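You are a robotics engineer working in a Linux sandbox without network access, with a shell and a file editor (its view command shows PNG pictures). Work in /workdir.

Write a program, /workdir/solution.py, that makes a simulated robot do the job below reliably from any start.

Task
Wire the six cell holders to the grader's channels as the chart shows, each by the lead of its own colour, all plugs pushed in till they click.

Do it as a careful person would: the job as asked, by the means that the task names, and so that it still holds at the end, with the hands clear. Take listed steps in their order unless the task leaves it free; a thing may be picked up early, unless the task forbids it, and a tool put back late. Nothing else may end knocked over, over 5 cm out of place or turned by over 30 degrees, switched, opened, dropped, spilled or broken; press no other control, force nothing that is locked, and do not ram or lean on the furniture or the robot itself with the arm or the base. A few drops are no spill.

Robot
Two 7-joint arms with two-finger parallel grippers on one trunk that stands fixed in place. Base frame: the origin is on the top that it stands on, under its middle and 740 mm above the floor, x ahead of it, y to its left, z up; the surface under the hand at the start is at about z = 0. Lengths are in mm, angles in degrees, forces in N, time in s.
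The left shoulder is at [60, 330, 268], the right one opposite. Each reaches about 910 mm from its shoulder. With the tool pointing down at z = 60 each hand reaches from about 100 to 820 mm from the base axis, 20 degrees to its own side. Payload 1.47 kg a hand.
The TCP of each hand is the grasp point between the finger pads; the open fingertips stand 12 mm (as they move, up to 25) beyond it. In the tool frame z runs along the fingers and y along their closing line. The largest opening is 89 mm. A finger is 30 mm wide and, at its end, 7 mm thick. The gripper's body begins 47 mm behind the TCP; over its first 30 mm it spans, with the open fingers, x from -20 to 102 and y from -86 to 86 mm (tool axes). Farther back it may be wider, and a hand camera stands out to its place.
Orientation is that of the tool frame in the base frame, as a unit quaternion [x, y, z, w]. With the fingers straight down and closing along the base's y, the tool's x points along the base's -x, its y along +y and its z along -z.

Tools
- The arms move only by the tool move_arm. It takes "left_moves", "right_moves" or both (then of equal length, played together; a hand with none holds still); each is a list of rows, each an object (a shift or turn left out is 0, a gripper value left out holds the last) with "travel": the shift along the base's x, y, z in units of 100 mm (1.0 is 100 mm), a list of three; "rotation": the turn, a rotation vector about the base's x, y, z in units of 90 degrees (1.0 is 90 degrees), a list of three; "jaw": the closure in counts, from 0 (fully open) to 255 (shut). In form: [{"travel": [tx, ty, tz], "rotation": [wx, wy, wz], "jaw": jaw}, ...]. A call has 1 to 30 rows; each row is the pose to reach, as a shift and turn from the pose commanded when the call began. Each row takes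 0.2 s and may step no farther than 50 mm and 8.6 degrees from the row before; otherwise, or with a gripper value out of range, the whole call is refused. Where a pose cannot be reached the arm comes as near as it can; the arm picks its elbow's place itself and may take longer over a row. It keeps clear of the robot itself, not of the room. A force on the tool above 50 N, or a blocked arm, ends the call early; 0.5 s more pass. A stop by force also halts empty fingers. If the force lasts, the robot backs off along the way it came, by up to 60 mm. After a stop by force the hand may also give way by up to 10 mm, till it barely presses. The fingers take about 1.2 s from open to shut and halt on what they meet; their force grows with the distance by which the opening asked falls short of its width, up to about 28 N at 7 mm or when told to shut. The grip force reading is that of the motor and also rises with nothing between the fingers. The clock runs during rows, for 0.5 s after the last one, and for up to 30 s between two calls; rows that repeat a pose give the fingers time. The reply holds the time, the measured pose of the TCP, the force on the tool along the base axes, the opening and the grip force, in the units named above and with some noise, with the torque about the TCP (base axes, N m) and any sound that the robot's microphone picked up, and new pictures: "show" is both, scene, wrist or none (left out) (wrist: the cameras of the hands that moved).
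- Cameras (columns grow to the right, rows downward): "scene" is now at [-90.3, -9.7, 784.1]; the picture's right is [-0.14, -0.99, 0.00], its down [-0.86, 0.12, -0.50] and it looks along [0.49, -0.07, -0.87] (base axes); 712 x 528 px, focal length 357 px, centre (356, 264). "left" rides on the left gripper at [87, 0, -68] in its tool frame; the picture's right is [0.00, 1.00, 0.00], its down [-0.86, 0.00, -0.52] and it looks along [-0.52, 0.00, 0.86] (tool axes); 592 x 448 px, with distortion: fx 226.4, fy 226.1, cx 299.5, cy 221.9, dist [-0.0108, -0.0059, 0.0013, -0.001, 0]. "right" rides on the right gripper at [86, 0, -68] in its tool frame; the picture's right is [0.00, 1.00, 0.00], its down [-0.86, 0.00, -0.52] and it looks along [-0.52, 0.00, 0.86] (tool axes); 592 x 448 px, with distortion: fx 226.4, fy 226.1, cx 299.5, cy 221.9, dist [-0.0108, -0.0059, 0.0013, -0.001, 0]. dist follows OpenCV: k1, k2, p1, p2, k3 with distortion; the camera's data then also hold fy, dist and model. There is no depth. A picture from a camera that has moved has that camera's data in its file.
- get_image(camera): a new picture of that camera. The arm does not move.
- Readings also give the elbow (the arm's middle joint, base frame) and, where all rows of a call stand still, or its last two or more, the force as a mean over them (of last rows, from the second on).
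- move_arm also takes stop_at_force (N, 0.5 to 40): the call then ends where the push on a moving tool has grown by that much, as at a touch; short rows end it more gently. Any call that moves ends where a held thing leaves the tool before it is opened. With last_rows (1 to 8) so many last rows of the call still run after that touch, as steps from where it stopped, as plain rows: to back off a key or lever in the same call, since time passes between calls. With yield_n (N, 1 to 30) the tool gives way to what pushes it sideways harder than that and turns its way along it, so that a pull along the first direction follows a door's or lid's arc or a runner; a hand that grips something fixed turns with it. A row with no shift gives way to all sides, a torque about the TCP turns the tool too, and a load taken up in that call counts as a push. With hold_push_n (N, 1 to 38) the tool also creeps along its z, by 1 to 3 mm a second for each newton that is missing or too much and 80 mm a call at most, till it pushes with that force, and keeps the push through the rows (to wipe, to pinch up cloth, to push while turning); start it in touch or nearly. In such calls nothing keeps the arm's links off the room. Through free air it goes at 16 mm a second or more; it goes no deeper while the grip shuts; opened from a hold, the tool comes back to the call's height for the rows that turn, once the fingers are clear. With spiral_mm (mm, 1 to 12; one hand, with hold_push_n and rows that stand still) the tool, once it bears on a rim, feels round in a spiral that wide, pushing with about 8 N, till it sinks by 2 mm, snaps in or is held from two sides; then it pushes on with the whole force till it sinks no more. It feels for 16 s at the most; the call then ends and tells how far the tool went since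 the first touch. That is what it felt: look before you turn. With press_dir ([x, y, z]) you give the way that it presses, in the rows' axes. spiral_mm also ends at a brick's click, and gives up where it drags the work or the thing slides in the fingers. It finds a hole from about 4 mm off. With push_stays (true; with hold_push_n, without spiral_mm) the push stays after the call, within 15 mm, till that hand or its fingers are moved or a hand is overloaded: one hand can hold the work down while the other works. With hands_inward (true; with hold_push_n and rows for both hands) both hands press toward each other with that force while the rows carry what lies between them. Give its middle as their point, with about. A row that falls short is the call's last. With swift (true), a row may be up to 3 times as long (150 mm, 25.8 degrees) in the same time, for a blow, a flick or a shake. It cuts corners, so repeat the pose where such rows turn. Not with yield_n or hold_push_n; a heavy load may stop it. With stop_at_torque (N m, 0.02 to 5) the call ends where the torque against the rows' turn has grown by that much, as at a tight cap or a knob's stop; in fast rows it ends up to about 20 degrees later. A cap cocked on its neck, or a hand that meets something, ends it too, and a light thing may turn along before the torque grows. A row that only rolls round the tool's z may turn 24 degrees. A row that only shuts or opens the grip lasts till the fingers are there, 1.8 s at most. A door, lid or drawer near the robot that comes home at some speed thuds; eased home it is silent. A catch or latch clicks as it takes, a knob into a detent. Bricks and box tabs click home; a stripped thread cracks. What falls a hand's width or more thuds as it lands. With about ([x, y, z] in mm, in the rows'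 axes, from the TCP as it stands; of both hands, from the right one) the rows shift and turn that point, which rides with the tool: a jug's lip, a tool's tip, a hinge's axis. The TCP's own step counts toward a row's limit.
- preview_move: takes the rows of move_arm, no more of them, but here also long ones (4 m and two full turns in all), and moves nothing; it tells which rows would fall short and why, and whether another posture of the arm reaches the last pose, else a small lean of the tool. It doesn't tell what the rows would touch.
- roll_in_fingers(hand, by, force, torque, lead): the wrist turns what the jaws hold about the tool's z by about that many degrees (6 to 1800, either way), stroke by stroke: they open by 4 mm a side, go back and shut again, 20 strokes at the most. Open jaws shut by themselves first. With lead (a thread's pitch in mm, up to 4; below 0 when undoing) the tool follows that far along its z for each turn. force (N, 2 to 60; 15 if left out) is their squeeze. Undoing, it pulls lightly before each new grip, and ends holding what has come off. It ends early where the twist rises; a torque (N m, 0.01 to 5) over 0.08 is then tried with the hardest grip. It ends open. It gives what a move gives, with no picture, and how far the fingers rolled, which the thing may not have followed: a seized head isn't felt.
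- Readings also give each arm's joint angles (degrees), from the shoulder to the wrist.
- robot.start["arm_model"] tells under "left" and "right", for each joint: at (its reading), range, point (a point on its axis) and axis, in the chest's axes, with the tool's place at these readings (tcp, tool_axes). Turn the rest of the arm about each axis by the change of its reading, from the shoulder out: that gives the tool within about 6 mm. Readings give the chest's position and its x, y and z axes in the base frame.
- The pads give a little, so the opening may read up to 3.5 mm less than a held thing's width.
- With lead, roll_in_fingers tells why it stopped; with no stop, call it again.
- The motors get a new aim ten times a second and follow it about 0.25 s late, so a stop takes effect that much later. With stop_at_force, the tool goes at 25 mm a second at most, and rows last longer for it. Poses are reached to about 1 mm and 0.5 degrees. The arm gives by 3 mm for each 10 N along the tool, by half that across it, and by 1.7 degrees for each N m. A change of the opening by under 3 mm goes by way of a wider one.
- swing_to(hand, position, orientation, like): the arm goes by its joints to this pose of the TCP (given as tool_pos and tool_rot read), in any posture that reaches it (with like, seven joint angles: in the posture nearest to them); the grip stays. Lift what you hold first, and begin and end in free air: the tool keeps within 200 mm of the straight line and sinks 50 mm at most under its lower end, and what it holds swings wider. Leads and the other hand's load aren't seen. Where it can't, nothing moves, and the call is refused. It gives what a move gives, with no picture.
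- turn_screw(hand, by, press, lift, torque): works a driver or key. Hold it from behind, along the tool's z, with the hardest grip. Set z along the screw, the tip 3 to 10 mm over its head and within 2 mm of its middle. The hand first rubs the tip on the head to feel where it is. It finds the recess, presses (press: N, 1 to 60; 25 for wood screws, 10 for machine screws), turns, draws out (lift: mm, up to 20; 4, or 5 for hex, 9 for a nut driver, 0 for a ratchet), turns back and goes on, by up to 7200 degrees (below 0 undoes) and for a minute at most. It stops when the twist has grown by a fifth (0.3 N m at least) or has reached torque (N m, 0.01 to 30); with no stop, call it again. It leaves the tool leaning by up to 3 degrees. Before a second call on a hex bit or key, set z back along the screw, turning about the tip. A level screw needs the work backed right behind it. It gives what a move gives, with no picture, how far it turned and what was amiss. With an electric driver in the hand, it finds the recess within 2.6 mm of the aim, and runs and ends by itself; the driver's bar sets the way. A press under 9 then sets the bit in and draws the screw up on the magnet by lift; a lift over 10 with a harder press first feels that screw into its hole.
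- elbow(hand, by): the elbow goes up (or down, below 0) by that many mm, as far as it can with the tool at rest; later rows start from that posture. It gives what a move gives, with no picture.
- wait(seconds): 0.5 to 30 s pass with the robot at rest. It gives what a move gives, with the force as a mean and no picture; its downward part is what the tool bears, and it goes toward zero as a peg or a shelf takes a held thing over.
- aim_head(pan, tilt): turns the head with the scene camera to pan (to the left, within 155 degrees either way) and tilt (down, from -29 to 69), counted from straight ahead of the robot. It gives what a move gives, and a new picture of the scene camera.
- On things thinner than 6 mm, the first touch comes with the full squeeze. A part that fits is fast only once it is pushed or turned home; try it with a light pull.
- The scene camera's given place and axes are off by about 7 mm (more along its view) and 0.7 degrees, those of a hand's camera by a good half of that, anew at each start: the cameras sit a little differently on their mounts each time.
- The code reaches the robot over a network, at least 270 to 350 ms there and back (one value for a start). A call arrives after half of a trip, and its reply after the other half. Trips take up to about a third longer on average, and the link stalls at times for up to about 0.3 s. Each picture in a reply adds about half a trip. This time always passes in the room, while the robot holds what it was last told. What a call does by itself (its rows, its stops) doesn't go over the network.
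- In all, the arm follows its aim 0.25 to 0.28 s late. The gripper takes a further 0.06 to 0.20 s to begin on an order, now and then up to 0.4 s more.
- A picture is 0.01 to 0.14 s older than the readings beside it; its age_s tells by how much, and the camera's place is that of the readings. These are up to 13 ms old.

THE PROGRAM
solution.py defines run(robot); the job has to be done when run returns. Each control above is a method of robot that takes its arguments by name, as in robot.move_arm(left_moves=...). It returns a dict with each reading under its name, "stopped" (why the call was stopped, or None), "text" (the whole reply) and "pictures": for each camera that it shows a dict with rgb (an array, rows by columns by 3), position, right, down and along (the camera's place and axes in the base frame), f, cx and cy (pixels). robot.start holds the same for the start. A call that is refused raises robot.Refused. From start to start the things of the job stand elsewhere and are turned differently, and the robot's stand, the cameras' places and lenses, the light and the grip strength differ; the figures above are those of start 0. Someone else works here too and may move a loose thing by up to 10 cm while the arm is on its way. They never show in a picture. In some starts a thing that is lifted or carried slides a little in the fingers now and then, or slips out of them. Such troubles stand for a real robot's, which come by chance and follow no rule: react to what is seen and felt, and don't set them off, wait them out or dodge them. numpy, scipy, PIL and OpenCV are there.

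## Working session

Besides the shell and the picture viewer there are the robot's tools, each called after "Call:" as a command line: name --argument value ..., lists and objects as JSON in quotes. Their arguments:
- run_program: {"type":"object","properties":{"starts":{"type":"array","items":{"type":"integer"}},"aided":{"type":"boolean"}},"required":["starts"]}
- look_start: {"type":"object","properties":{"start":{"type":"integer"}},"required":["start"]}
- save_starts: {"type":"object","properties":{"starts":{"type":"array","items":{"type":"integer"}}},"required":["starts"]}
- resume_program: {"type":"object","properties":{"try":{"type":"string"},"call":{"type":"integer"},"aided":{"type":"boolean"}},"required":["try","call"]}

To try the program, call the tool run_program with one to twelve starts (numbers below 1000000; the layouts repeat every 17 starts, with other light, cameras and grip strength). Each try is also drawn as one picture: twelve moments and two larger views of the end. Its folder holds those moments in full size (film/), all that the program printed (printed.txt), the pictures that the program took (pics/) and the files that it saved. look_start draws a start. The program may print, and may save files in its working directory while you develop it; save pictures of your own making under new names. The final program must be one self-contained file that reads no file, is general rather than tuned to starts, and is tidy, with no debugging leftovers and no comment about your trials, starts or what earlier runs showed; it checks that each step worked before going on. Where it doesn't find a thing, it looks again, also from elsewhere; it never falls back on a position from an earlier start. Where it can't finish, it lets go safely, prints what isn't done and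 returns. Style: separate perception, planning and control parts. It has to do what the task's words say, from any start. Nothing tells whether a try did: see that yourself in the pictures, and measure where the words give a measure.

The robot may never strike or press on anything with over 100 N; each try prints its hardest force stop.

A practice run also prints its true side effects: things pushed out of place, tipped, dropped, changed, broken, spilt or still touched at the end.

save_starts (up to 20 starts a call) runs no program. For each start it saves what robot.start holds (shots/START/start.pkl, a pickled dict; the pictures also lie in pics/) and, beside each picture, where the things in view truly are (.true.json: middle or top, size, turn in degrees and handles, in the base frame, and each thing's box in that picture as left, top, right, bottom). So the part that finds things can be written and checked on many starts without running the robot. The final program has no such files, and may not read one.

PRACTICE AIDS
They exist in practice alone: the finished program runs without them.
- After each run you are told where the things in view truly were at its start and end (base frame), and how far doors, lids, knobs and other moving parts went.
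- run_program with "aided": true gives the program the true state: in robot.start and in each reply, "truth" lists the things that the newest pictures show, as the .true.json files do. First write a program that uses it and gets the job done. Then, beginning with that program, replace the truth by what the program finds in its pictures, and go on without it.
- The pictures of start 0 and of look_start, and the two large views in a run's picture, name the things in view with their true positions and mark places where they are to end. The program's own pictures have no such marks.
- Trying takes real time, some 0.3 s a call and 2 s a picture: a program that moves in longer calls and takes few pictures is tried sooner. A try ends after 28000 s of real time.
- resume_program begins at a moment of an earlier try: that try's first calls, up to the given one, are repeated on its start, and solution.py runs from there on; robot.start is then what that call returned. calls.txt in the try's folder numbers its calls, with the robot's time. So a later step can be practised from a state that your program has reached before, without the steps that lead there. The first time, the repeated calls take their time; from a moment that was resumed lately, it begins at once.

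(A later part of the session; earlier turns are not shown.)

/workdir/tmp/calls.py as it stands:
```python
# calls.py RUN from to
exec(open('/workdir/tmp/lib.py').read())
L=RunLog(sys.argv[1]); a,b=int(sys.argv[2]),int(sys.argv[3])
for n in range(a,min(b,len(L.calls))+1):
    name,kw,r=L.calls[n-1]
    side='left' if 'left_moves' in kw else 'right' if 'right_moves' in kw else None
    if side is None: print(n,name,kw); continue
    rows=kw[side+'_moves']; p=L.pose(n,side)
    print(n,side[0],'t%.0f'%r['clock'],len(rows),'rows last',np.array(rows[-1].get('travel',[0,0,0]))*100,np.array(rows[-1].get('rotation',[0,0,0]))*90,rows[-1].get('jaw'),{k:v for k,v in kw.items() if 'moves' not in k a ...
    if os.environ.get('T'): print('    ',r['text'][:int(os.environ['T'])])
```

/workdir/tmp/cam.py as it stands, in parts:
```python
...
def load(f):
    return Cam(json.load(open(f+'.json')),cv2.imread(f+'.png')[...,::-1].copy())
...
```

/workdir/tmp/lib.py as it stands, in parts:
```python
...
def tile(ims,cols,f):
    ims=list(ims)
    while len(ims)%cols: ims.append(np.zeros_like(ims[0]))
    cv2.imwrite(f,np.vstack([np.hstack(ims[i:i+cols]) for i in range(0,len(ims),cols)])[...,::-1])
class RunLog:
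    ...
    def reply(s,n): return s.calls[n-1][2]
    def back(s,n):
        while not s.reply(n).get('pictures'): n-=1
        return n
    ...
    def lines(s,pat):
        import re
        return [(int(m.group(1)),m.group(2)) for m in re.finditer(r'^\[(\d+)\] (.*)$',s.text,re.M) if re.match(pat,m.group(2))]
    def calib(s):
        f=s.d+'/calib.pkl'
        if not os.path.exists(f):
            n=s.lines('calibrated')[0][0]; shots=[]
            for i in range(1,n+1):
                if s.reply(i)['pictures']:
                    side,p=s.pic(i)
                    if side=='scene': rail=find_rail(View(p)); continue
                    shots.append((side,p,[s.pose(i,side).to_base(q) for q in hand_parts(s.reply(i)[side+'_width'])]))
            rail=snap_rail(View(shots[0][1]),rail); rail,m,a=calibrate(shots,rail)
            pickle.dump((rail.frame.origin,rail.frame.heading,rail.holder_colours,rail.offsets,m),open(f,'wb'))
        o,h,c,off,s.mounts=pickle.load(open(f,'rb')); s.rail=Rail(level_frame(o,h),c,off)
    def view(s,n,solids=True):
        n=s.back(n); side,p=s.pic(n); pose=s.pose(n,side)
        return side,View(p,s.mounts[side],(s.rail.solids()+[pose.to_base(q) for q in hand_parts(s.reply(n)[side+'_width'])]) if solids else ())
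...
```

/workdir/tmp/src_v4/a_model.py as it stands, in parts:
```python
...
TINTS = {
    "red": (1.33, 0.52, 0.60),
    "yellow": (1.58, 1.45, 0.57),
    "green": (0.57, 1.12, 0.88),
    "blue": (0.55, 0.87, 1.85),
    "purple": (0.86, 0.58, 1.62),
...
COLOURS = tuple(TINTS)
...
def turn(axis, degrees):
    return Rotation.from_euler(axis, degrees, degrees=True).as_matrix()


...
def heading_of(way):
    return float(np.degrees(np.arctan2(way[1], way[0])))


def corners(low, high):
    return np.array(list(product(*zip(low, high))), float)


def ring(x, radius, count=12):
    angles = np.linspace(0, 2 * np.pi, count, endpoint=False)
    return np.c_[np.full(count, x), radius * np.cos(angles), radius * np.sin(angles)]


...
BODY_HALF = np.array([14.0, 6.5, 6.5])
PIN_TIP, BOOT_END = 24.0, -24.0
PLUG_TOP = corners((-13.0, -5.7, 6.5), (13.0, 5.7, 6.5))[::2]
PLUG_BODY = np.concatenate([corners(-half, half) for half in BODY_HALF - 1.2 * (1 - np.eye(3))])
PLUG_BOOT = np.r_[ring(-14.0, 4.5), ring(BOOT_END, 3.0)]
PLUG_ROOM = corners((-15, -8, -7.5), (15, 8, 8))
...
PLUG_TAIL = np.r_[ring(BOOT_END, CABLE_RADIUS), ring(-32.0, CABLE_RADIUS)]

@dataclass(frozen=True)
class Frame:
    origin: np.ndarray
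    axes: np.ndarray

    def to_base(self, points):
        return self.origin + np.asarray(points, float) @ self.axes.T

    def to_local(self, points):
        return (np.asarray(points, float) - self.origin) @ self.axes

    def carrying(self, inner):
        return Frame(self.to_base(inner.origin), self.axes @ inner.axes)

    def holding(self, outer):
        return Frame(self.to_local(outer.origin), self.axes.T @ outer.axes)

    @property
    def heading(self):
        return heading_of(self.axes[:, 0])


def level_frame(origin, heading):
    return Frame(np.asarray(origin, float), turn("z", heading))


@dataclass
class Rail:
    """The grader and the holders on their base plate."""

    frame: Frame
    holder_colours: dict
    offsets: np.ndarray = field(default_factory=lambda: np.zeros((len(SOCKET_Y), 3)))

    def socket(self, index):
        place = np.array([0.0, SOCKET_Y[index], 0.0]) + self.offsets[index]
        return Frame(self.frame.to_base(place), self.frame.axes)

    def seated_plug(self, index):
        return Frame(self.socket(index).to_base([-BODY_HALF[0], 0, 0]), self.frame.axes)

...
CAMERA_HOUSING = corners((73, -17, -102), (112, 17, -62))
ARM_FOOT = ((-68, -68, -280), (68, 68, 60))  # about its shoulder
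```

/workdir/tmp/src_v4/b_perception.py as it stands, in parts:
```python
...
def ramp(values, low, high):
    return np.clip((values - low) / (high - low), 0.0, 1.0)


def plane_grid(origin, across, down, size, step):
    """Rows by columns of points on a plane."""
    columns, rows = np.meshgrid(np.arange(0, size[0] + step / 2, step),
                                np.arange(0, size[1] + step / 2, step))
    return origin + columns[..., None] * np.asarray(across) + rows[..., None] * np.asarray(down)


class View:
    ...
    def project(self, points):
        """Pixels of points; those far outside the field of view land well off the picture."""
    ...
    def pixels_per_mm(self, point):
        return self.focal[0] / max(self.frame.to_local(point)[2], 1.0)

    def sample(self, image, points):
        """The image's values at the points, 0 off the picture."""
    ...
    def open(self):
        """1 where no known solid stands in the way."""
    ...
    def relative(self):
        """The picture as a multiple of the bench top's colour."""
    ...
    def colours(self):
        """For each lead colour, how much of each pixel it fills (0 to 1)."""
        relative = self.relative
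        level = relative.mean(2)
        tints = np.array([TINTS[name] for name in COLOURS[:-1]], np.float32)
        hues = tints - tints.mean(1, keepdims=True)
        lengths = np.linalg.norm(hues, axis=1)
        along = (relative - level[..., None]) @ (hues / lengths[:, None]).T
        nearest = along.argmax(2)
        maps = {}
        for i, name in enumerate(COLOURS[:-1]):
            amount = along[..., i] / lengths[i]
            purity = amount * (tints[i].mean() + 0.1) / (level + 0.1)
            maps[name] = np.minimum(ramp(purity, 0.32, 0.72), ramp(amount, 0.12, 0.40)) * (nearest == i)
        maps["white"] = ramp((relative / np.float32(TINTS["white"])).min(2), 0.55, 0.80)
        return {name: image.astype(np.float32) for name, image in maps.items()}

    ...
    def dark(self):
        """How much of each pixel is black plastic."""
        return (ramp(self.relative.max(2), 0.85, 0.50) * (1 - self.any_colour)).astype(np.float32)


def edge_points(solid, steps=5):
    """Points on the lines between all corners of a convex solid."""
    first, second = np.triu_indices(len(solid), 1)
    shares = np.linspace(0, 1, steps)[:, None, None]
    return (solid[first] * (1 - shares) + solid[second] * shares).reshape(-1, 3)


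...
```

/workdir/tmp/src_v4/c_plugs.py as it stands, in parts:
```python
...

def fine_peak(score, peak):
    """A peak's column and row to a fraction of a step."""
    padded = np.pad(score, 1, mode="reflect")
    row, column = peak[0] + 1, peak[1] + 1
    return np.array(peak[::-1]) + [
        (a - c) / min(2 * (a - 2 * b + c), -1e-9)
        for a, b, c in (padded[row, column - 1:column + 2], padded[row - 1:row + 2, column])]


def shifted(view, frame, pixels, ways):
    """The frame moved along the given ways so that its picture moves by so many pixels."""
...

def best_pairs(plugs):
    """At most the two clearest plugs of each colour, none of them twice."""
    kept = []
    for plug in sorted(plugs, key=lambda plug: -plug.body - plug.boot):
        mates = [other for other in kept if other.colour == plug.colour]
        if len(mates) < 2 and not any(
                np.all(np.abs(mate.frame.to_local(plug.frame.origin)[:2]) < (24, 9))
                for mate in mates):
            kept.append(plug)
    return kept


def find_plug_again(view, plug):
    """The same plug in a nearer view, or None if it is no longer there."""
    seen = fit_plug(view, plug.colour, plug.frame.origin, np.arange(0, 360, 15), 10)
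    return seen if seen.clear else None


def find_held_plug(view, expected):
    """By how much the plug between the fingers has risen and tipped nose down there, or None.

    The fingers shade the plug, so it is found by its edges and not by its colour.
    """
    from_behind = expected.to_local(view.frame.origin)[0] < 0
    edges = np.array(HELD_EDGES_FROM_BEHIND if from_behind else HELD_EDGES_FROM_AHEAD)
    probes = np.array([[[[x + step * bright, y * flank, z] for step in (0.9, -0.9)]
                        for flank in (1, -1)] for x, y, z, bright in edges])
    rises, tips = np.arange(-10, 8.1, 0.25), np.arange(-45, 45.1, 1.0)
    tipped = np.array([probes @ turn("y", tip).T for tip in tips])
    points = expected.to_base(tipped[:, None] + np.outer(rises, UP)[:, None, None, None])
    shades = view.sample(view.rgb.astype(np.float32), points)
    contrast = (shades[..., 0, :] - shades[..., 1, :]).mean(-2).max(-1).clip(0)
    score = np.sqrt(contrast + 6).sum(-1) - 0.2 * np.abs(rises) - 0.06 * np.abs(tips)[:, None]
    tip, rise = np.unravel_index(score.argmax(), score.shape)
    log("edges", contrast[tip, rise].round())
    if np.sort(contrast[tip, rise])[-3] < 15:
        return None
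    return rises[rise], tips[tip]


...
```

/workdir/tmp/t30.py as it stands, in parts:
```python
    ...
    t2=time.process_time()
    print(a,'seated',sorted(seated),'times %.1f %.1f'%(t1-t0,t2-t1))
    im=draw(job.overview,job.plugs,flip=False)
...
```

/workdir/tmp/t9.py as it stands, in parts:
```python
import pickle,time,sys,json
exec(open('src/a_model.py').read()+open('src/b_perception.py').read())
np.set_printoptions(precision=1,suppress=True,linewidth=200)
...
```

```bash
cd /workdir && grep -n STOPPED runs/016_start9/printed.txt | grep -v 'changed by as much' | cut -c1-220; n=$(grep STOPPED runs/016_start9/printed.txt | grep -v 'changed by as much' | head -1 | sed 's/^\[\([0-9]*\)\].*/\1/'); J=1 python tmp/calls.py runs/016_start9 $((n-4)) $((n+1)) | cut -c1-260; python tmp/calls.py runs/016_start6 236 243 | cut -c1-200; ls runs/016_start6/film; python -c "
import cv2,numpy as np,glob
f=sorted(glob.glob('runs/016_start6/film/*'))
im=cv2.imread('runs/016_start6/film.png'); print(im.shape); h=im.shape[0]
cv2.imwrite('tmp/a.png',im[h*55//100:])"
```

```text
102:[116] STOPPED stopped in row 2 (right hand): the force on the tool passed its limit at 50 N (the readings are from after the stop); the commanded pose is now the measured one
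112 r t379 1 rows last [0 0 0] [0 0 0] 255 {} -> [ 274.  -411.4   24.7] [-83.6   0.2  -0.3] w 2.9 F [0.5, -0.3, 1.4]   [  -1  -20  -28  176  -25   23 -101]
113 r t385 6 rows last [  0.    0.  126.3] [ 0.  0. -0.] None {'stop_at_force': 3.5} -> [ 273.9 -410.8  150. ] [-83.7   0.2  -0.2] w 2.9 F [0.2, 0.3, 0.1]   [   0  -50  -21  168  -18   62 -102]
114 r t390 21 rows last [ 0.5 75.6  1. ] [  -0.1   -0.3 -141.3] None {'stop_at_force': 3.5} -> [ 274.9 -336.   151.9] [-225.1   -0.     0. ] w 2.9 F [0.4, 0.0, 0.2]   [-22 -55  21 169  19  65  28]
115 r t397 6 rows last [  47.9  -47.5 -113.2] [0.  0.  0.2] None {'stop_at_force': 3.5} -> [ 323.2 -382.8   38.3] [-225.   -0.    0.] w 2.9 F [0.1, 0.1, -0.2]   [-32 -15  25 169  15  25  24]
116 r t398 2 rows last [  0.    0.  -13.6] [0. 0. 0.] None {'stop_at_force': 4} -> [ 322.8 -382.2   24.9] [-225.     0.1    0. ] w 2.9 F [0.3, -0.1, -0.2]  stopped in row 2 (right hand): the force on the tool passed  [-33 -11  25 170  13  21  25]
117 r t400 1 rows last [0 0 0] [0 0 0] 189 {} -> [ 323.2 -382.2   25.3] [-225.   -0.    0.] w 22.7 F [0.6, -0.5, 0.8]   [-33 -11  25 170  13  21  25]
236 l t824 1 rows last [-1.  -0.  -0.8] [-0.  -0.1 -0. ] None {'stop_at_force': 3.5} -> [338.5 -76.6  99.4] [180.    0.2   0. ] w 12.9 F [0.4, -0.2, 0.0]   
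237 l t825 1 rows last [0 0 0] [0 0 0] None {'show': 'wrist'} -> [338.6 -76.5  99.5] [180.    0.2   0. ] w 12.9 F [-0.4, 0.7, -0.6]   
238 l t831 20 rows last [0.5 5.4 0.5] [  -0.3   -0.1 -135. ] None {'stop_at_force': 3.5} -> [338.5 -70.9  99. ] [45.  -0.3 -0. ] w 13.4 F [0.7, -0.5, -1.0]   
239 l t834 3 rows last [  0.6  -0.2 -57.6] [ 0.2 -0.2 -0. ] None {'stop_at_force': 3.5} -> [339.  -71.4  40.8] [45.   0.2 -0.3] w 13.4 F [0.5, 0.7, 0.7]   
240 l t835 2 rows last [  0.    0.  -14.4] [-0.  0. -0.] None {'stop_at_force': 4} -> [339.4 -71.5  27.1] [45.   0.2 -0.3] w 13.4 F [-0.1, 0.5, 0.4]   
241 l t837 1 rows last [0 0 0] [0 0 0] 189 {} -> [339.2 -71.3  27. ] [45.   0.2 -0.3] w 22.8 F [0.4, 0.2, -0.4]   
242 l t839 5 rows last [  0.   0. 133.] [-0.  0. -0.] None {} -> [340.3 -70.7 160.9] [45.   0.2 -0.3] w 22.8 F [0.4, 0.0, 0.2]   
243 l t842 13 rows last [-50.3 540.7 159.1] [ 0.   0.4 15. ] None {} -> [289.8 470.3 319.3] [60.2 -0.3  0.3] w 22.8 F [0.2, -0.4, -0.2]   
00_0s.png
01_20s.png
02_65s.png
03_101s.png
04_140s.png
05_194s.png
06_285s.png
07_363s.png
08_457s.png
09_540s.png
10_733s.png
11_842s.png
(1000, 1280, 3)
```

View /workdir/tmp/a.png

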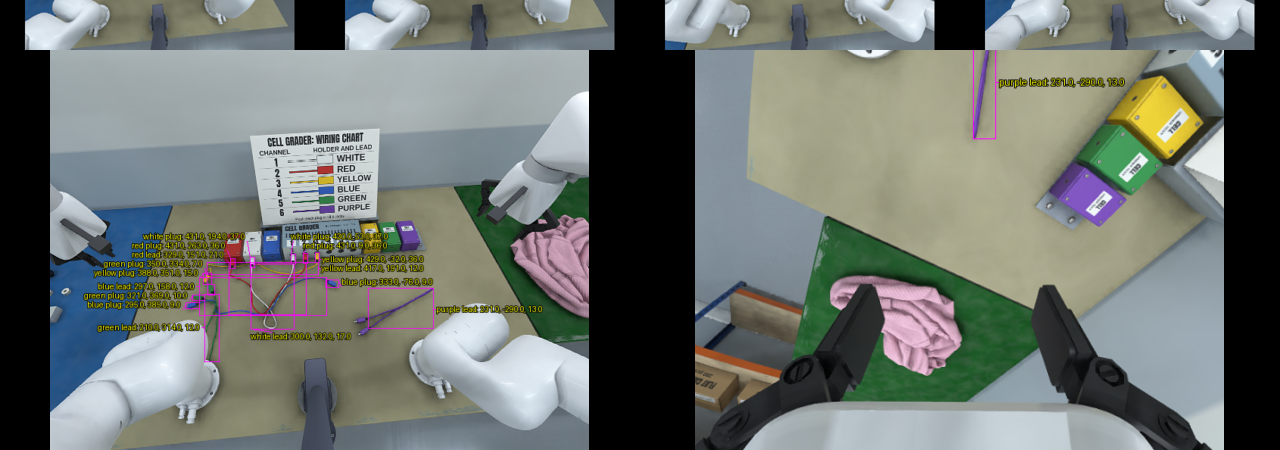

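```bash
cd /workdir && cat > tmp/mkset.py <<'E'
# overviews (and the close look after them) with true plug places -> tmp/set.pkl
exec(open('/workdir/tmp/lib.py').read())
out=[]
for d in sorted(glob.glob('runs/016_*'))+sorted(glob.glob('runs/015_*')):
    L=RunLog(d)
    if not L.lines('calibrated'): continue
    L.calib()
    for n,_ in L.lines('plugs'):
        n=L.back(n); r=L.reply(n)
        tr=[(t['name'].split()[0],np.array(t['middle'],float)) for t in r.get('truth',[]) if 'plug' in t['name']]
        out.append((d,n,tr))
pickle.dump(out,open('tmp/set.pkl','wb')); print(len(out)); print(r['truth'][:2])
E
python tmp/mkset.py; python - <<'E'
exec(open('/workdir/tmp/lib.py').read())
L=RunLog('runs/016_start8'); L.calib()
ims=[]
for n in (328,330):
    side,v=L.view(n); c=v.project(np.array([300,-152,7.])).astype(int)
    sl=np.s_[c[1]-45:c[1]+45,c[0]-60:c[0]+60]
    for im in (v.rgb,np.repeat((v.colours['white']*255).astype(np.uint8)[...,None],3,2),np.repeat((v.dark*255).astype(np.uint8)[...,None],3,2)):
        ims.append(cv2.resize(im[sl],None,fx=4,fy=4,interpolation=cv2.INTER_CUBIC))
tile(ims,3,'tmp/a.png')
E
```

```text
Traceback (most recent call last):
  File "/workdir/tmp/mkset.py", line 10, in <module>
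    tr=[(t['name'].split()[0],np.array(t['middle'],float)) for t in r.get('truth',[]) if 'plug' in t['name']]
                                       ~^^^^^^^^^^
KeyError: 'middle'
Traceback (most recent call last):
  File "<stdin>", line 8, in <module>
cv2.error: OpenCV(4.12.0) /io/opencv/modules/imgproc/src/resize.cpp:4208: error: (-215:Assertion failed) !ssize.empty() in function 'resize'
```

View /workdir/tmp/a.png

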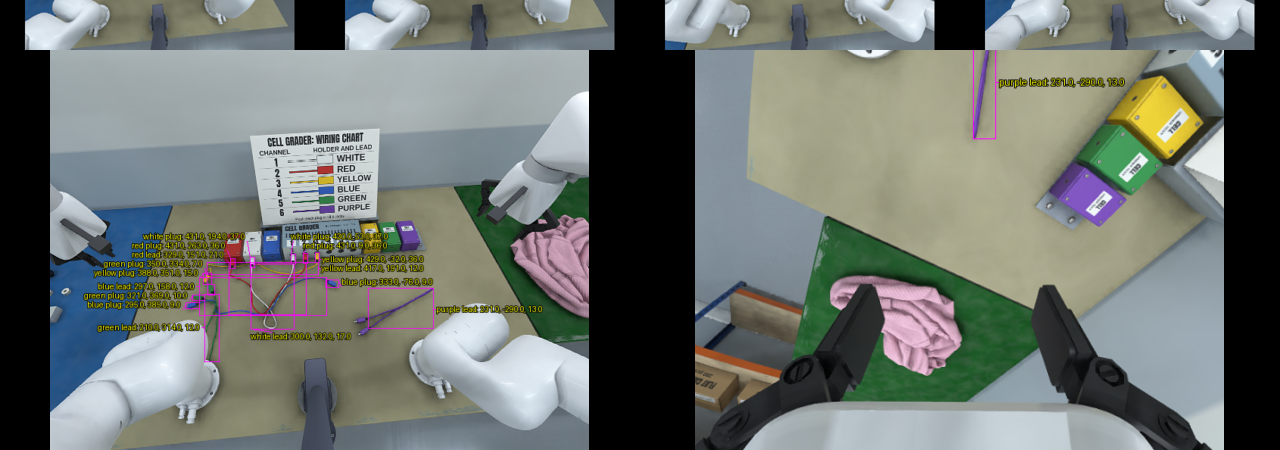

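```bash
cd /workdir && rm -f tmp/a.png; python - <<'E'
exec(open('/workdir/tmp/lib.py').read())
L=RunLog('runs/016_start8'); L.calib()
print([t for t in L.reply(330)['truth'] if 'plug' in t['name']][:2])
ims=[]
for n in (330,332):
    side,v=L.view(n); c=v.project(np.array([300,-152,7.]))
    for im in (v.rgb,np.repeat((v.colours['white']*255).astype(np.uint8)[...,None],3,2),np.repeat((v.dark*255).astype(np.uint8)[...,None],3,2)):
        ims.append(cv2.resize(cv2.getRectSubPix(im,(110,80),tuple(c)),None,fx=4,fy=4,interpolation=cv2.INTER_CUBIC))
tile(ims,3,'tmp/a.png')
E
```

```text
[{'name': 'red plug', 'centre': [429.0, 10.0, 36.0], 'size': [13.0, 13.0, 48.0], 'yaw': -123.0, 'tilt': 91, 'foot_top_z': [29.0, 43.0]}, {'name': 'red plug', 'centre': [430.0, 263.0, 36.0], 'size': [13.0, 13.0, 48.0], 'yaw': -168.0, 'tilt': 89, 'foot_top_z': [29.0, 43.0]}]
```

View /workdir/tmp/a.png

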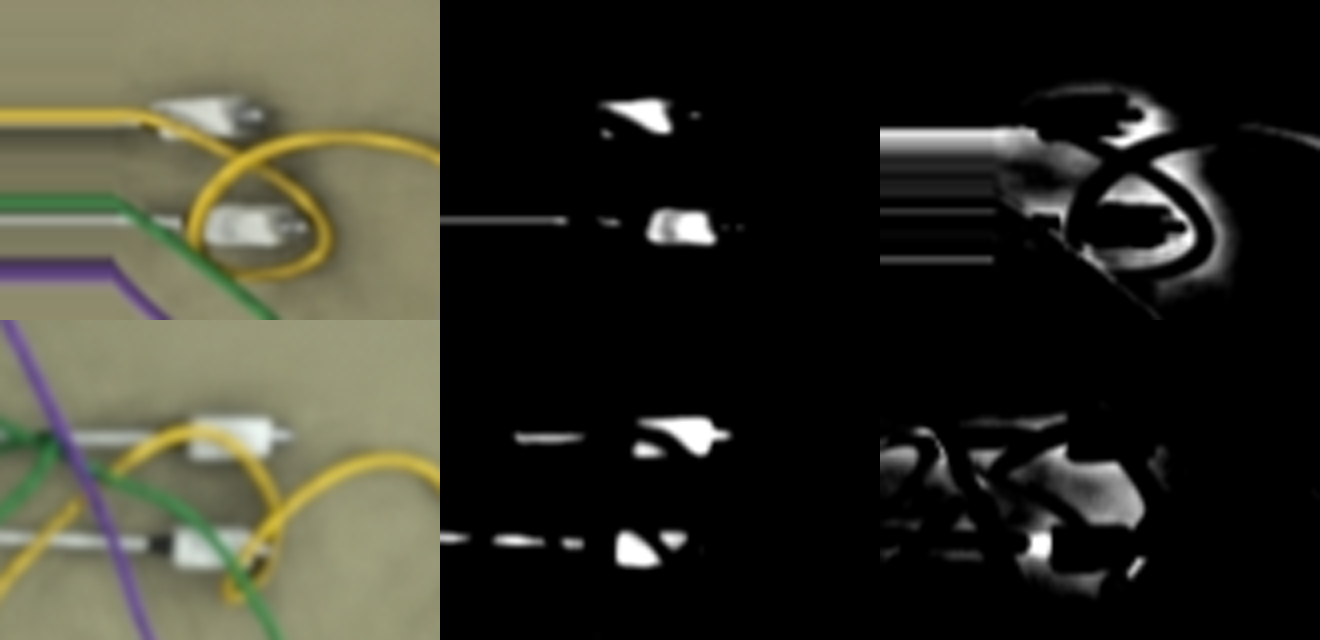

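```bash
cd /workdir && sed -i "s/np.array(t\['middle'\],float))/np.array(t['centre'],float),t.get('tilt',90))/; s/; print(r\['truth'\]\[:2\])//" tmp/mkset.py && python tmp/mkset.py && python - <<'E'
s=open('src/a_model.py').read()
s=s.replace('''def level_frame(origin, heading):
    return Frame(np.asarray(origin, float), turn("z", heading))
''','''def level_frame(origin, heading):
    return Frame(np.asarray(origin, float), turn("z", heading))


def dipped_frame(origin, heading, dip):
    return Frame(np.asarray(origin, float), turn("z", heading) @ turn("y", dip))


def resting_height(dip):
    """Of a plug's middle above the bench, with its nose dipped so far."""
    outline = np.r_[corners(-BODY_HALF, BODY_HALF), PLUG_BOOT, ring(PIN_TIP, 1.7)]
    return -(outline @ turn("y", dip)[2]).min()
''')
s=s.replace('''        return heading_of(self.axes[:, 0])
''','''        return heading_of(self.axes[:, 0])

    @property
    def dip(self):
        return float(np.degrees(np.arcsin(-self.axes[2, 0])))
''')
s=s.replace("ARM_FOOT = ((-68, -68, -280), (68, 68, 60))  # about its shoulder\n","ARM_FOOT = ((-60, -60, -280), (60, 60, 60))  # about its shoulder\nHEAD_POST = ((-90, -55, 0), (50, 55, 800))\n")
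open('src/a_model.py','w').write(s)

s=open('src/b_perception.py').read()
s=s.replace('''        maps["white"] = ramp((relative / np.float32(TINTS["white"])).min(2), 0.55, 0.80)
''','''        whiteness = relative / np.float32(TINTS["white"])
        grey = ramp(whiteness.min(2) / (whiteness.max(2) + 0.01), 0.83, 0.91)
        fringes = cv2.dilate(np.maximum(maps["blue"], maps["purple"]), np.ones((5, 5)))
        shaded = grey * ramp(whiteness.min(2), 0.40, 0.50) * (1 - ramp(fringes, 0.1, 0.4))
        maps["white"] = np.maximum(ramp(whiteness.min(2), 0.55, 0.80), shaded)
''')
s=s.replace("ramp(self.relative.max(2), 0.85, 0.50)","ramp(self.relative.max(2), 0.78, 0.45)")
open('src/b_perception.py','w').write(s)

s=open('src/c_plugs.py').read()
a=s.index('@dataclass\nclass Plug:'); b=s.index('def best_pairs')
s=s[:a]+'''@dataclass
class Plug:
    """A plug as it was seen; body and boot tell how clearly those parts show (-1 to 1)."""

    colour: str
    frame: Frame
    body: float = 1.0
    boot: float = 1.0

    @property
    def clear(self):
        return self.body > 0.3 and self.boot > -0.35 and self.body + 0.6 * self.boot > 0.5


class PlugMatcher:
    """Compares a piece of a picture with how a plug of one colour would look there."""

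    WEIGHTS = np.float32([1, 1, 2, 1])  # of the top, the sides, the boot and the tail

    def __init__(self, view, colour, middle, shifts):
        self.view, self.scale = view, view.pixels_per_mm(middle)
        centre = view.project(middle)
        around = view.project(middle + corners((-34, -34, -20), (34, 34, 30)))
        half = np.minimum(np.abs(around - centre).max(0), 50 * self.scale).clip(2, 120)
        self.corner, self.size = np.floor(centre - half).astype(int), np.ceil(2 * half).astype(int) + 2
        offsets = np.clip(view.project(middle + shifts) - centre, -100, 100)
        self.margin = int(np.abs(offsets).max()) + 2
        self.offsets = np.float32(offsets + self.margin)
        own, dark = self._cut(view.colours[colour]), self._cut(view.dark)
        other = self._cut(view.any_colour) - own
        gains = [2 * own + other - 1, own - 0.4 * (1 - own - other - dark), 2 * dark + other - 1, own]
        self.gains = np.dstack(gains) * self._cut(view.open)[..., None]

    def _cut(self, image):
        shift = np.float32(np.c_[np.eye(2), self.margin - self.corner])
        return cv2.warpAffine(image, shift, tuple(map(int, self.size + 2 * self.margin)))

    def _silhouette(self, points):
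        pixels = (np.clip(self.view.project(points) - self.corner, -999, 999) + 0.5) * 4 - 0.5
        mask = np.zeros(self.size[::-1] * 4, np.uint8)
        cv2.fillConvexPoly(mask, cv2.convexHull((pixels * 16).round().astype(np.int32)), 255, shift=4)
        return cv2.resize(mask, tuple(map(int, self.size)), interpolation=cv2.INTER_AREA) / np.float32(255)

    def parts(self, frame):
        """The pixels that each part of a plug at this frame would fill."""
        top, body, boot, tail = (self._silhouette(frame.to_base(part))
                                 for part in (PLUG_TOP, PLUG_BODY, PLUG_BOOT, PLUG_TAIL))
        if frame.to_local(self.view.frame.origin)[0] > -BODY_HALF[0]:
            boot = boot * (1 - body)
        else:
            top, body = top * (1 - boot), body * (1 - boot)
        return np.dstack([top, np.maximum(body - top, 0), boot, tail * (1 - np.maximum(body, boot))])

    def scores(self, frame):
        """For each shift of a plug from this frame, the area that it explains in square mm."""
        scores = cv2.matchTemplate(self.gains, self.parts(frame) * self.WEIGHTS, cv2.TM_CCORR)
        return cv2.remap(scores, self.offsets, None, cv2.INTER_CUBIC) / self.scale ** 2

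    def clearness(self, frame):
        """The summed gain and the area of each part."""
        parts, inner = self.parts(frame), np.s_[self.margin:-self.margin]
        return (self.gains[inner, inner] * parts).sum((0, 1)), parts.sum((0, 1))


def fit_plug(views, colour, place, bench_z, reach):
    """The plug that best explains the views, within reach of a place.

    It is taken to lie flat unless the views tell otherwise; one view cannot tell its height.
    """
    headings, dips, lift = np.arange(0, 360, 15), np.array([0, 20, 40, 60]), 0.0
    for step, lifts in ((1.25, np.arange(0, 36, 2.0)), (0.35, np.arange(-3, 3.1, 0.5))):
        across = np.arange(-round(reach / step), round(reach / step) + 1) * step
        shifts = np.array([[[x, y, z] for x in across for y in across]
                           for z in (lifts if len(views) > 1 else [0.0])])
        middle = np.r_[place[:2], bench_z + resting_height(dips.mean()) + lift]
        matchers = [PlugMatcher(view, colour, middle, shifts) for view in views]
        raised = lift + shifts[..., 2]
        fits = []
        for heading, dip in product(headings, dips):
            frame = dipped_frame(np.r_[place[:2], bench_z + resting_height(dip) + lift], heading, dip)
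            scores = (np.mean([matcher.scores(frame) for matcher in matchers], 0)
                      - 1.0 * abs(dip) - np.maximum(3 * raised, -30 * raised))
            shift = shifts.reshape(-1, 3)[scores.argmax()]
            fits.append((scores.max(), Frame(frame.origin + shift, frame.axes), lift + shift[2]))
        _, frame, lift = max(fits, key=lambda fit: fit[0])
        place, reach = frame.origin, 3.0
        headings, dips = frame.heading + np.arange(-12, 13, 3), frame.dip + np.arange(-15, 16, 5)
    gains, areas = np.sum([matcher.clearness(frame) for matcher in matchers], 0)
    return Plug(colour, frame, float(gains[0] / (areas[0] + 1)), float(gains[2] / (areas[2] + 1)))


def find_plugs(view, rail, colours):
    """The loose plugs of these colours that show clearly in front of the rail."""
    step, far = 1.5, rail.frame.origin[0] + 5
    grid = plane_grid([far, 600, rail.bench_z + 10], [0, -1, 0], [-1, 0, 0], (1250, far - 60), step)
    plugs = []
    for colour in colours:
        filled = view.sample(view.colours[colour] * view.open, grid)
        fullness = cv2.GaussianBlur(filled, (0, 0), 4.0 / step) * (cv2.blur(filled, (41, 41)) < 0.4)
        for _ in range(7):
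            cell = np.unravel_index(fullness.argmax(), fullness.shape)
            if fullness[cell] < 0.48:
                break
            plug = fit_plug([view], colour, grid[cell], rail.bench_z, 12)
            fullness[np.linalg.norm(grid - grid[cell], axis=2) < 10] = 0
            if plug.clear:
                local = np.abs(plug.frame.to_local(grid))
                fullness[(local[..., 0] < 22) & (local[..., 1] < 10)] = 0
                plugs.append(plug)
    return best_pairs(plugs)


'''+s[b:]
a=s.index('def find_plug_again'); b=s.index('def find_held_plug')
s=s[:a]+s[b:]
open('src/c_plugs.py','w').write(s)
s=open('src/b_perception.py').read()
s=s.replace('''def edge_points(''','''def fine_peak(score, peak):
    """A peak's column and row to a fraction of a step."""
    padded = np.pad(score, 1, mode="reflect")
    row, column = peak[0] + 1, peak[1] + 1
    return np.array(peak[::-1]) + [
        (a - c) / min(2 * (a - 2 * b + c), -1e-9)
        for a, b, c in (padded[row, column - 1:column + 2], padded[row - 1:row + 2, column])]


def edge_points(''')
open('src/b_perception.py','w').write(s)
E
cat > tmp/ev1.py <<'E'
# recall of find_plugs on saved overviews: ev1.py part parts stride
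exec(open('/workdir/tmp/lib.py').read())
cv2.setNumThreads(1)
S=pickle.load(open('tmp/set.pkl','rb'))[::int(sys.argv[3])][int(sys.argv[1])::int(sys.argv[2])]
Ls={};res=[];t0=time.time()
for d,n,tr in S:
    if d not in Ls: Ls[d]=RunLog(d); Ls[d].calib()
    L=Ls[d]; side,v=L.view(n)
    seated=[i for i in range(12) for c,p,t in tr if np.linalg.norm(L.rail.seated_plug(i).origin-p)<8]+[8,11]
    v.solids=list(v.solids)+[L.rail.seated_plug(i).to_base(PLUG_ROOM) for i in seated]+[level_frame([60,y,268],0).to_base(corners(*ARM_FOOT)) for y in (330,-330)]
    loose=[(c,p,t) for c,p,t in tr if min(np.linalg.norm(L.rail.seated_plug(i).origin-p) for i in range(12))>8]
    ps=find_plugs(v,L.rail,COLOURS[:4]+('white',))
    res.append((d,n,[(c,p,t,float(v.sample(v.open,p[None])[0])) for c,p,t in loose],[(p.colour,p.frame.origin,p.frame.heading,p.frame.dip,p.body,p.boot) for p in ps]))
pickle.dump(res,open('tmp/ev1_%s.pkl'%sys.argv[1],'wb')); print(len(res),(time.time()-t0)/len(res))
E
cat > tmp/ev1b.py <<'E'
exec(open('/workdir/tmp/lib.py').read())
res=sum([pickle.load(open(f,'rb')) for f in glob.glob('tmp/ev1_*.pkl')],[])
miss=[];false=[];err=[];seen=set()
for d,n,loose,ps in res:
    for c,p,t,op in loose:
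        if op<.9: continue
        m=[q for q in ps if q[0]==c and np.linalg.norm(q[1][:2]-p[:2])<14]
        if m: q=min(m,key=lambda q:np.linalg.norm(q[1]-p)); err.append((np.linalg.norm(q[1][:2]-p[:2]),abs(t-90),q[3],q[4],q[5]))
        else: miss.append((d,n,c,p,t))
    false+=[(d,n,q[0],q[1],'%.1f %.1f'%q[4:6]) for q in ps if not any(c==q[0] and np.linalg.norm(q[1][:2]-p[:2])<14 for c,p,t,op in loose)]
err=np.array(err); flat=err[:,1]<8
print('found',len(err),'miss',len(miss),'false',len(false),'flat err pct',np.percentile(err[flat,0],[50,90,99]),'flat dip pct',np.percentile(abs(err[flat,2]),[50,90,99]))
print('tilted',[(int(a),int(b)) for a,b in err[~flat][:,1:3]][:60])
ims=[]
for tag,lst in (('M',miss),('F',false)):
  for d,n,c,p,t in lst:
    k=(tag,d,c,tuple((p[:2]/15).round()))
    if k in seen: continue
    seen.add(k); L=RunLog(d); L.calib(); side,v=L.view(n,False)
    im=cv2.resize(cv2.getRectSubPix(v.rgb,(60,60),tuple(v.project(p))),None,fx=3,fy=3,interpolation=cv2.INTER_CUBIC)[::-1,::-1].copy()
    cv2.putText(im,'%s %s %s:%d %s'%(tag,c[:3],d[7]+'_'+d[14:],n,t),(2,12),0,0.38,(255,255,0),1); ims.append(im)
print(len(ims)); tile(ims[:50],10,'tmp/a.png')
E
(python tmp/ev1.py 0 2 3 & python tmp/ev1.py 1 2 3; wait) && python tmp/ev1b.py
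```

```text
399
66 6.984239300092061
67 7.137536436764162
found 670 miss 20 false 61 flat err pct [1.  1.9 7.4] flat dip pct [ 0. 10. 15.]
tilted [(18, -10), (10, -5), (10, -5), (9, 0), (39, -14), (8, -14), (37, -14), (18, 0), (16, 0), (10, 0), (27, 0), (8, -9), (27, 5), (15, 10), (9, 0), (29, 9), (29, 0), (27, 0), (17, 0), (17, 0), (21, 5), (14, -5), (27, 5), (8, 0), (20, 0), (10, 0), (9, -5), (9, -5), (25, 0), (37, -14), (8, -10), (37, -9), (18, 0), (16, 0), (22, 0), (17, 10), (27, 5), (27, 4), (9, 0), (9, 0), (11, -15), (29, 0), (27, 4), (43, 4), (10, 0), (17, -5), (17, 0), (27, -5)]
62
```

```bash
cd /workdir && wc -l src/*.py && cat src/a_model.py
```

```text
  177 src/a_model.py
  287 src/b_perception.py
  312 src/c_plugs.py
  380 src/d_planning.py
  182 src/e_control.py
  422 src/f_job.py
 1760 total
"""Wire six cell holders to the channels of a cell grader, as its chart shows.

The parts: what is known of the things and the hands, perception, planning, control, the job.
Lengths are in mm, angles in degrees, forces in N; places are in the base frame unless named
otherwise.
"""
from contextlib import suppress
from dataclasses import dataclass, field, replace
from functools import cache, cached_property
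from itertools import product

import cv2
import numpy as np
from scipy.optimize import least_squares, linear_sum_assignment
from scipy.spatial.transform import Rotation

# ======================================================================================
# The things and the hands
# ======================================================================================

UP = np.array([0.0, 0.0, 1.0])

# The colour of each lead as a multiple of the bench top's (red, green, blue).
TINTS = {
    "red": (1.33, 0.52, 0.60),
    "yellow": (1.58, 1.45, 0.57),
    "green": (0.57, 1.12, 0.88),
    "blue": (0.55, 0.87, 1.85),
    "purple": (0.86, 0.58, 1.62),
    "white": (1.60, 1.68, 2.10),
}
COLOURS = tuple(TINTS)

# The rail's frame: origin in the middle of its row of sockets, x into them, y left, z up.
SOCKET_HEIGHT = 36.0
SOCKET_Y = np.array([318, 249, 180, 107.5, 64.5, 21.5, -21.5, -64.5, -107.5, -180, -249, -318])
HOLDERS = (0, 1, 2, 9, 10, 11)
CHANNELS = (3, 4, 5, 6, 7, 8)
RAIL_BOXES = (
    ((0, -138, -36), (105, 138, 45)),  # grader
    ((-1, -348, -36), (102, 348, 21)),  # holders
    ((-3, -382, -36), (110, 382, -30)),  # base plate
    ((110, -200, -36), (260, 200, 320)),  # chart and its stand
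)
CHART_FOOT = np.array([155.0, 0.0, 49.0])
CHART_LEAN = 21.0

FULL_OPENING = 89.0
FINGERS_DOWN = np.diag([-1.0, 1.0, -1.0])


def turn(axis, degrees):
    return Rotation.from_euler(axis, degrees, degrees=True).as_matrix()


def wrapped(degrees):
    return (degrees + 180.0) % 360.0 - 180.0


def direction(heading):
    return turn("z", heading)[:, 0]


def heading_of(way):
    return float(np.degrees(np.arctan2(way[1], way[0])))


def corners(low, high):
    return np.array(list(product(*zip(low, high))), float)


def ring(x, radius, count=12):
    angles = np.linspace(0, 2 * np.pi, count, endpoint=False)
    return np.c_[np.full(count, x), radius * np.cos(angles), radius * np.sin(angles)]


# A plug's frame: origin in the middle of its square body, x toward the pin.
BODY_HALF = np.array([14.0, 6.5, 6.5])
PIN_TIP, BOOT_END = 24.0, -24.0
PLUG_TOP = corners((-13.0, -5.7, 6.5), (13.0, 5.7, 6.5))[::2]
PLUG_BODY = np.concatenate([corners(-half, half) for half in BODY_HALF - 1.2 * (1 - np.eye(3))])
PLUG_BOOT = np.r_[ring(-14.0, 4.5), ring(BOOT_END, 3.0)]
PLUG_ROOM = corners((-15, -8, -7.5), (15, 8, 8))
CABLE_RADIUS, CABLE_LENGTH = 1.8, 510.0
PLUG_TAIL = np.r_[ring(BOOT_END, CABLE_RADIUS), ring(-32.0, CABLE_RADIUS)]


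@dataclass(frozen=True)
class Frame:
    origin: np.ndarray
    axes: np.ndarray

    def to_base(self, points):
        return self.origin + np.asarray(points, float) @ self.axes.T

    def to_local(self, points):
        return (np.asarray(points, float) - self.origin) @ self.axes

    def carrying(self, inner):
        return Frame(self.to_base(inner.origin), self.axes @ inner.axes)

    def holding(self, outer):
        return Frame(self.to_local(outer.origin), self.axes.T @ outer.axes)

    @property
    def heading(self):
        return heading_of(self.axes[:, 0])

    @property
    def dip(self):
        return float(np.degrees(np.arcsin(-self.axes[2, 0])))


def level_frame(origin, heading):
    return Frame(np.asarray(origin, float), turn("z", heading))


def dipped_frame(origin, heading, dip):
    return Frame(np.asarray(origin, float), turn("z", heading) @ turn("y", dip))


def resting_height(dip):
    """Of a plug's middle above the bench, with its nose dipped so far."""
    outline = np.r_[corners(-BODY_HALF, BODY_HALF), PLUG_BOOT, ring(PIN_TIP, 1.7)]
    return -(outline @ turn("y", dip)[2]).min()


@dataclass
class Rail:
    """The grader and the holders on their base plate."""

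    frame: Frame
    holder_colours: dict
    offsets: np.ndarray = field(default_factory=lambda: np.zeros((len(SOCKET_Y), 3)))

    def socket(self, index):
        place = np.array([0.0, SOCKET_Y[index], 0.0]) + self.offsets[index]
        return Frame(self.frame.to_base(place), self.frame.axes)

    def seated_plug(self, index):
        return Frame(self.socket(index).to_base([-BODY_HALF[0], 0, 0]), self.frame.axes)

    @property
    def bench_z(self):
        return self.frame.origin[2] - SOCKET_HEIGHT

    def solids(self):
        return [self.frame.to_base(corners(*box)) for box in RAIL_BOXES]


def fingertip_depth(opening):
    """How far the fingertips stand beyond the TCP; the fingers swing on links."""
    return 24.6 - (opening / 2 - 7.0) ** 2 / 110.0


def hand_parts(opening):
    """The corners of the hand's convex parts in the tool frame."""
    pad, tip = opening / 2, fingertip_depth(opening)
    link = min(pad + 52, 86.0)
    finger = [
        corners((-15, pad, tip - 10), (15, pad + 7, tip)),
        corners((-15, pad, tip - 43), (15, pad + 14, tip - 10)),
        np.r_[corners((-17, pad, tip - 50), (17, pad + 16, tip - 40)),
              corners((-15, 10, -56), (15, 30, -54))],
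        np.r_[corners((-9, pad + 5, tip - 52), (9, pad + 15, tip - 42)),
              corners((-9, link - 12, -52 - pad / 2), (9, link, -38 - pad / 2))],
    ]
    return finger + [part * [1, -1, 1] for part in finger] + [
        np.r_[corners((-21, -54, -49), (21, 54, -47)), corners((-38, -54, -150), (38, 54, -110))],
        corners((-58, -17, -123), (-33, 17, -80)),
    ]


CAMERA_HOUSING = corners((73, -17, -102), (112, 17, -62))
ARM_FOOT = ((-60, -60, -280), (60, 60, 60))  # about its shoulder
HEAD_POST = ((-90, -55, 0), (50, 55, 800))
```

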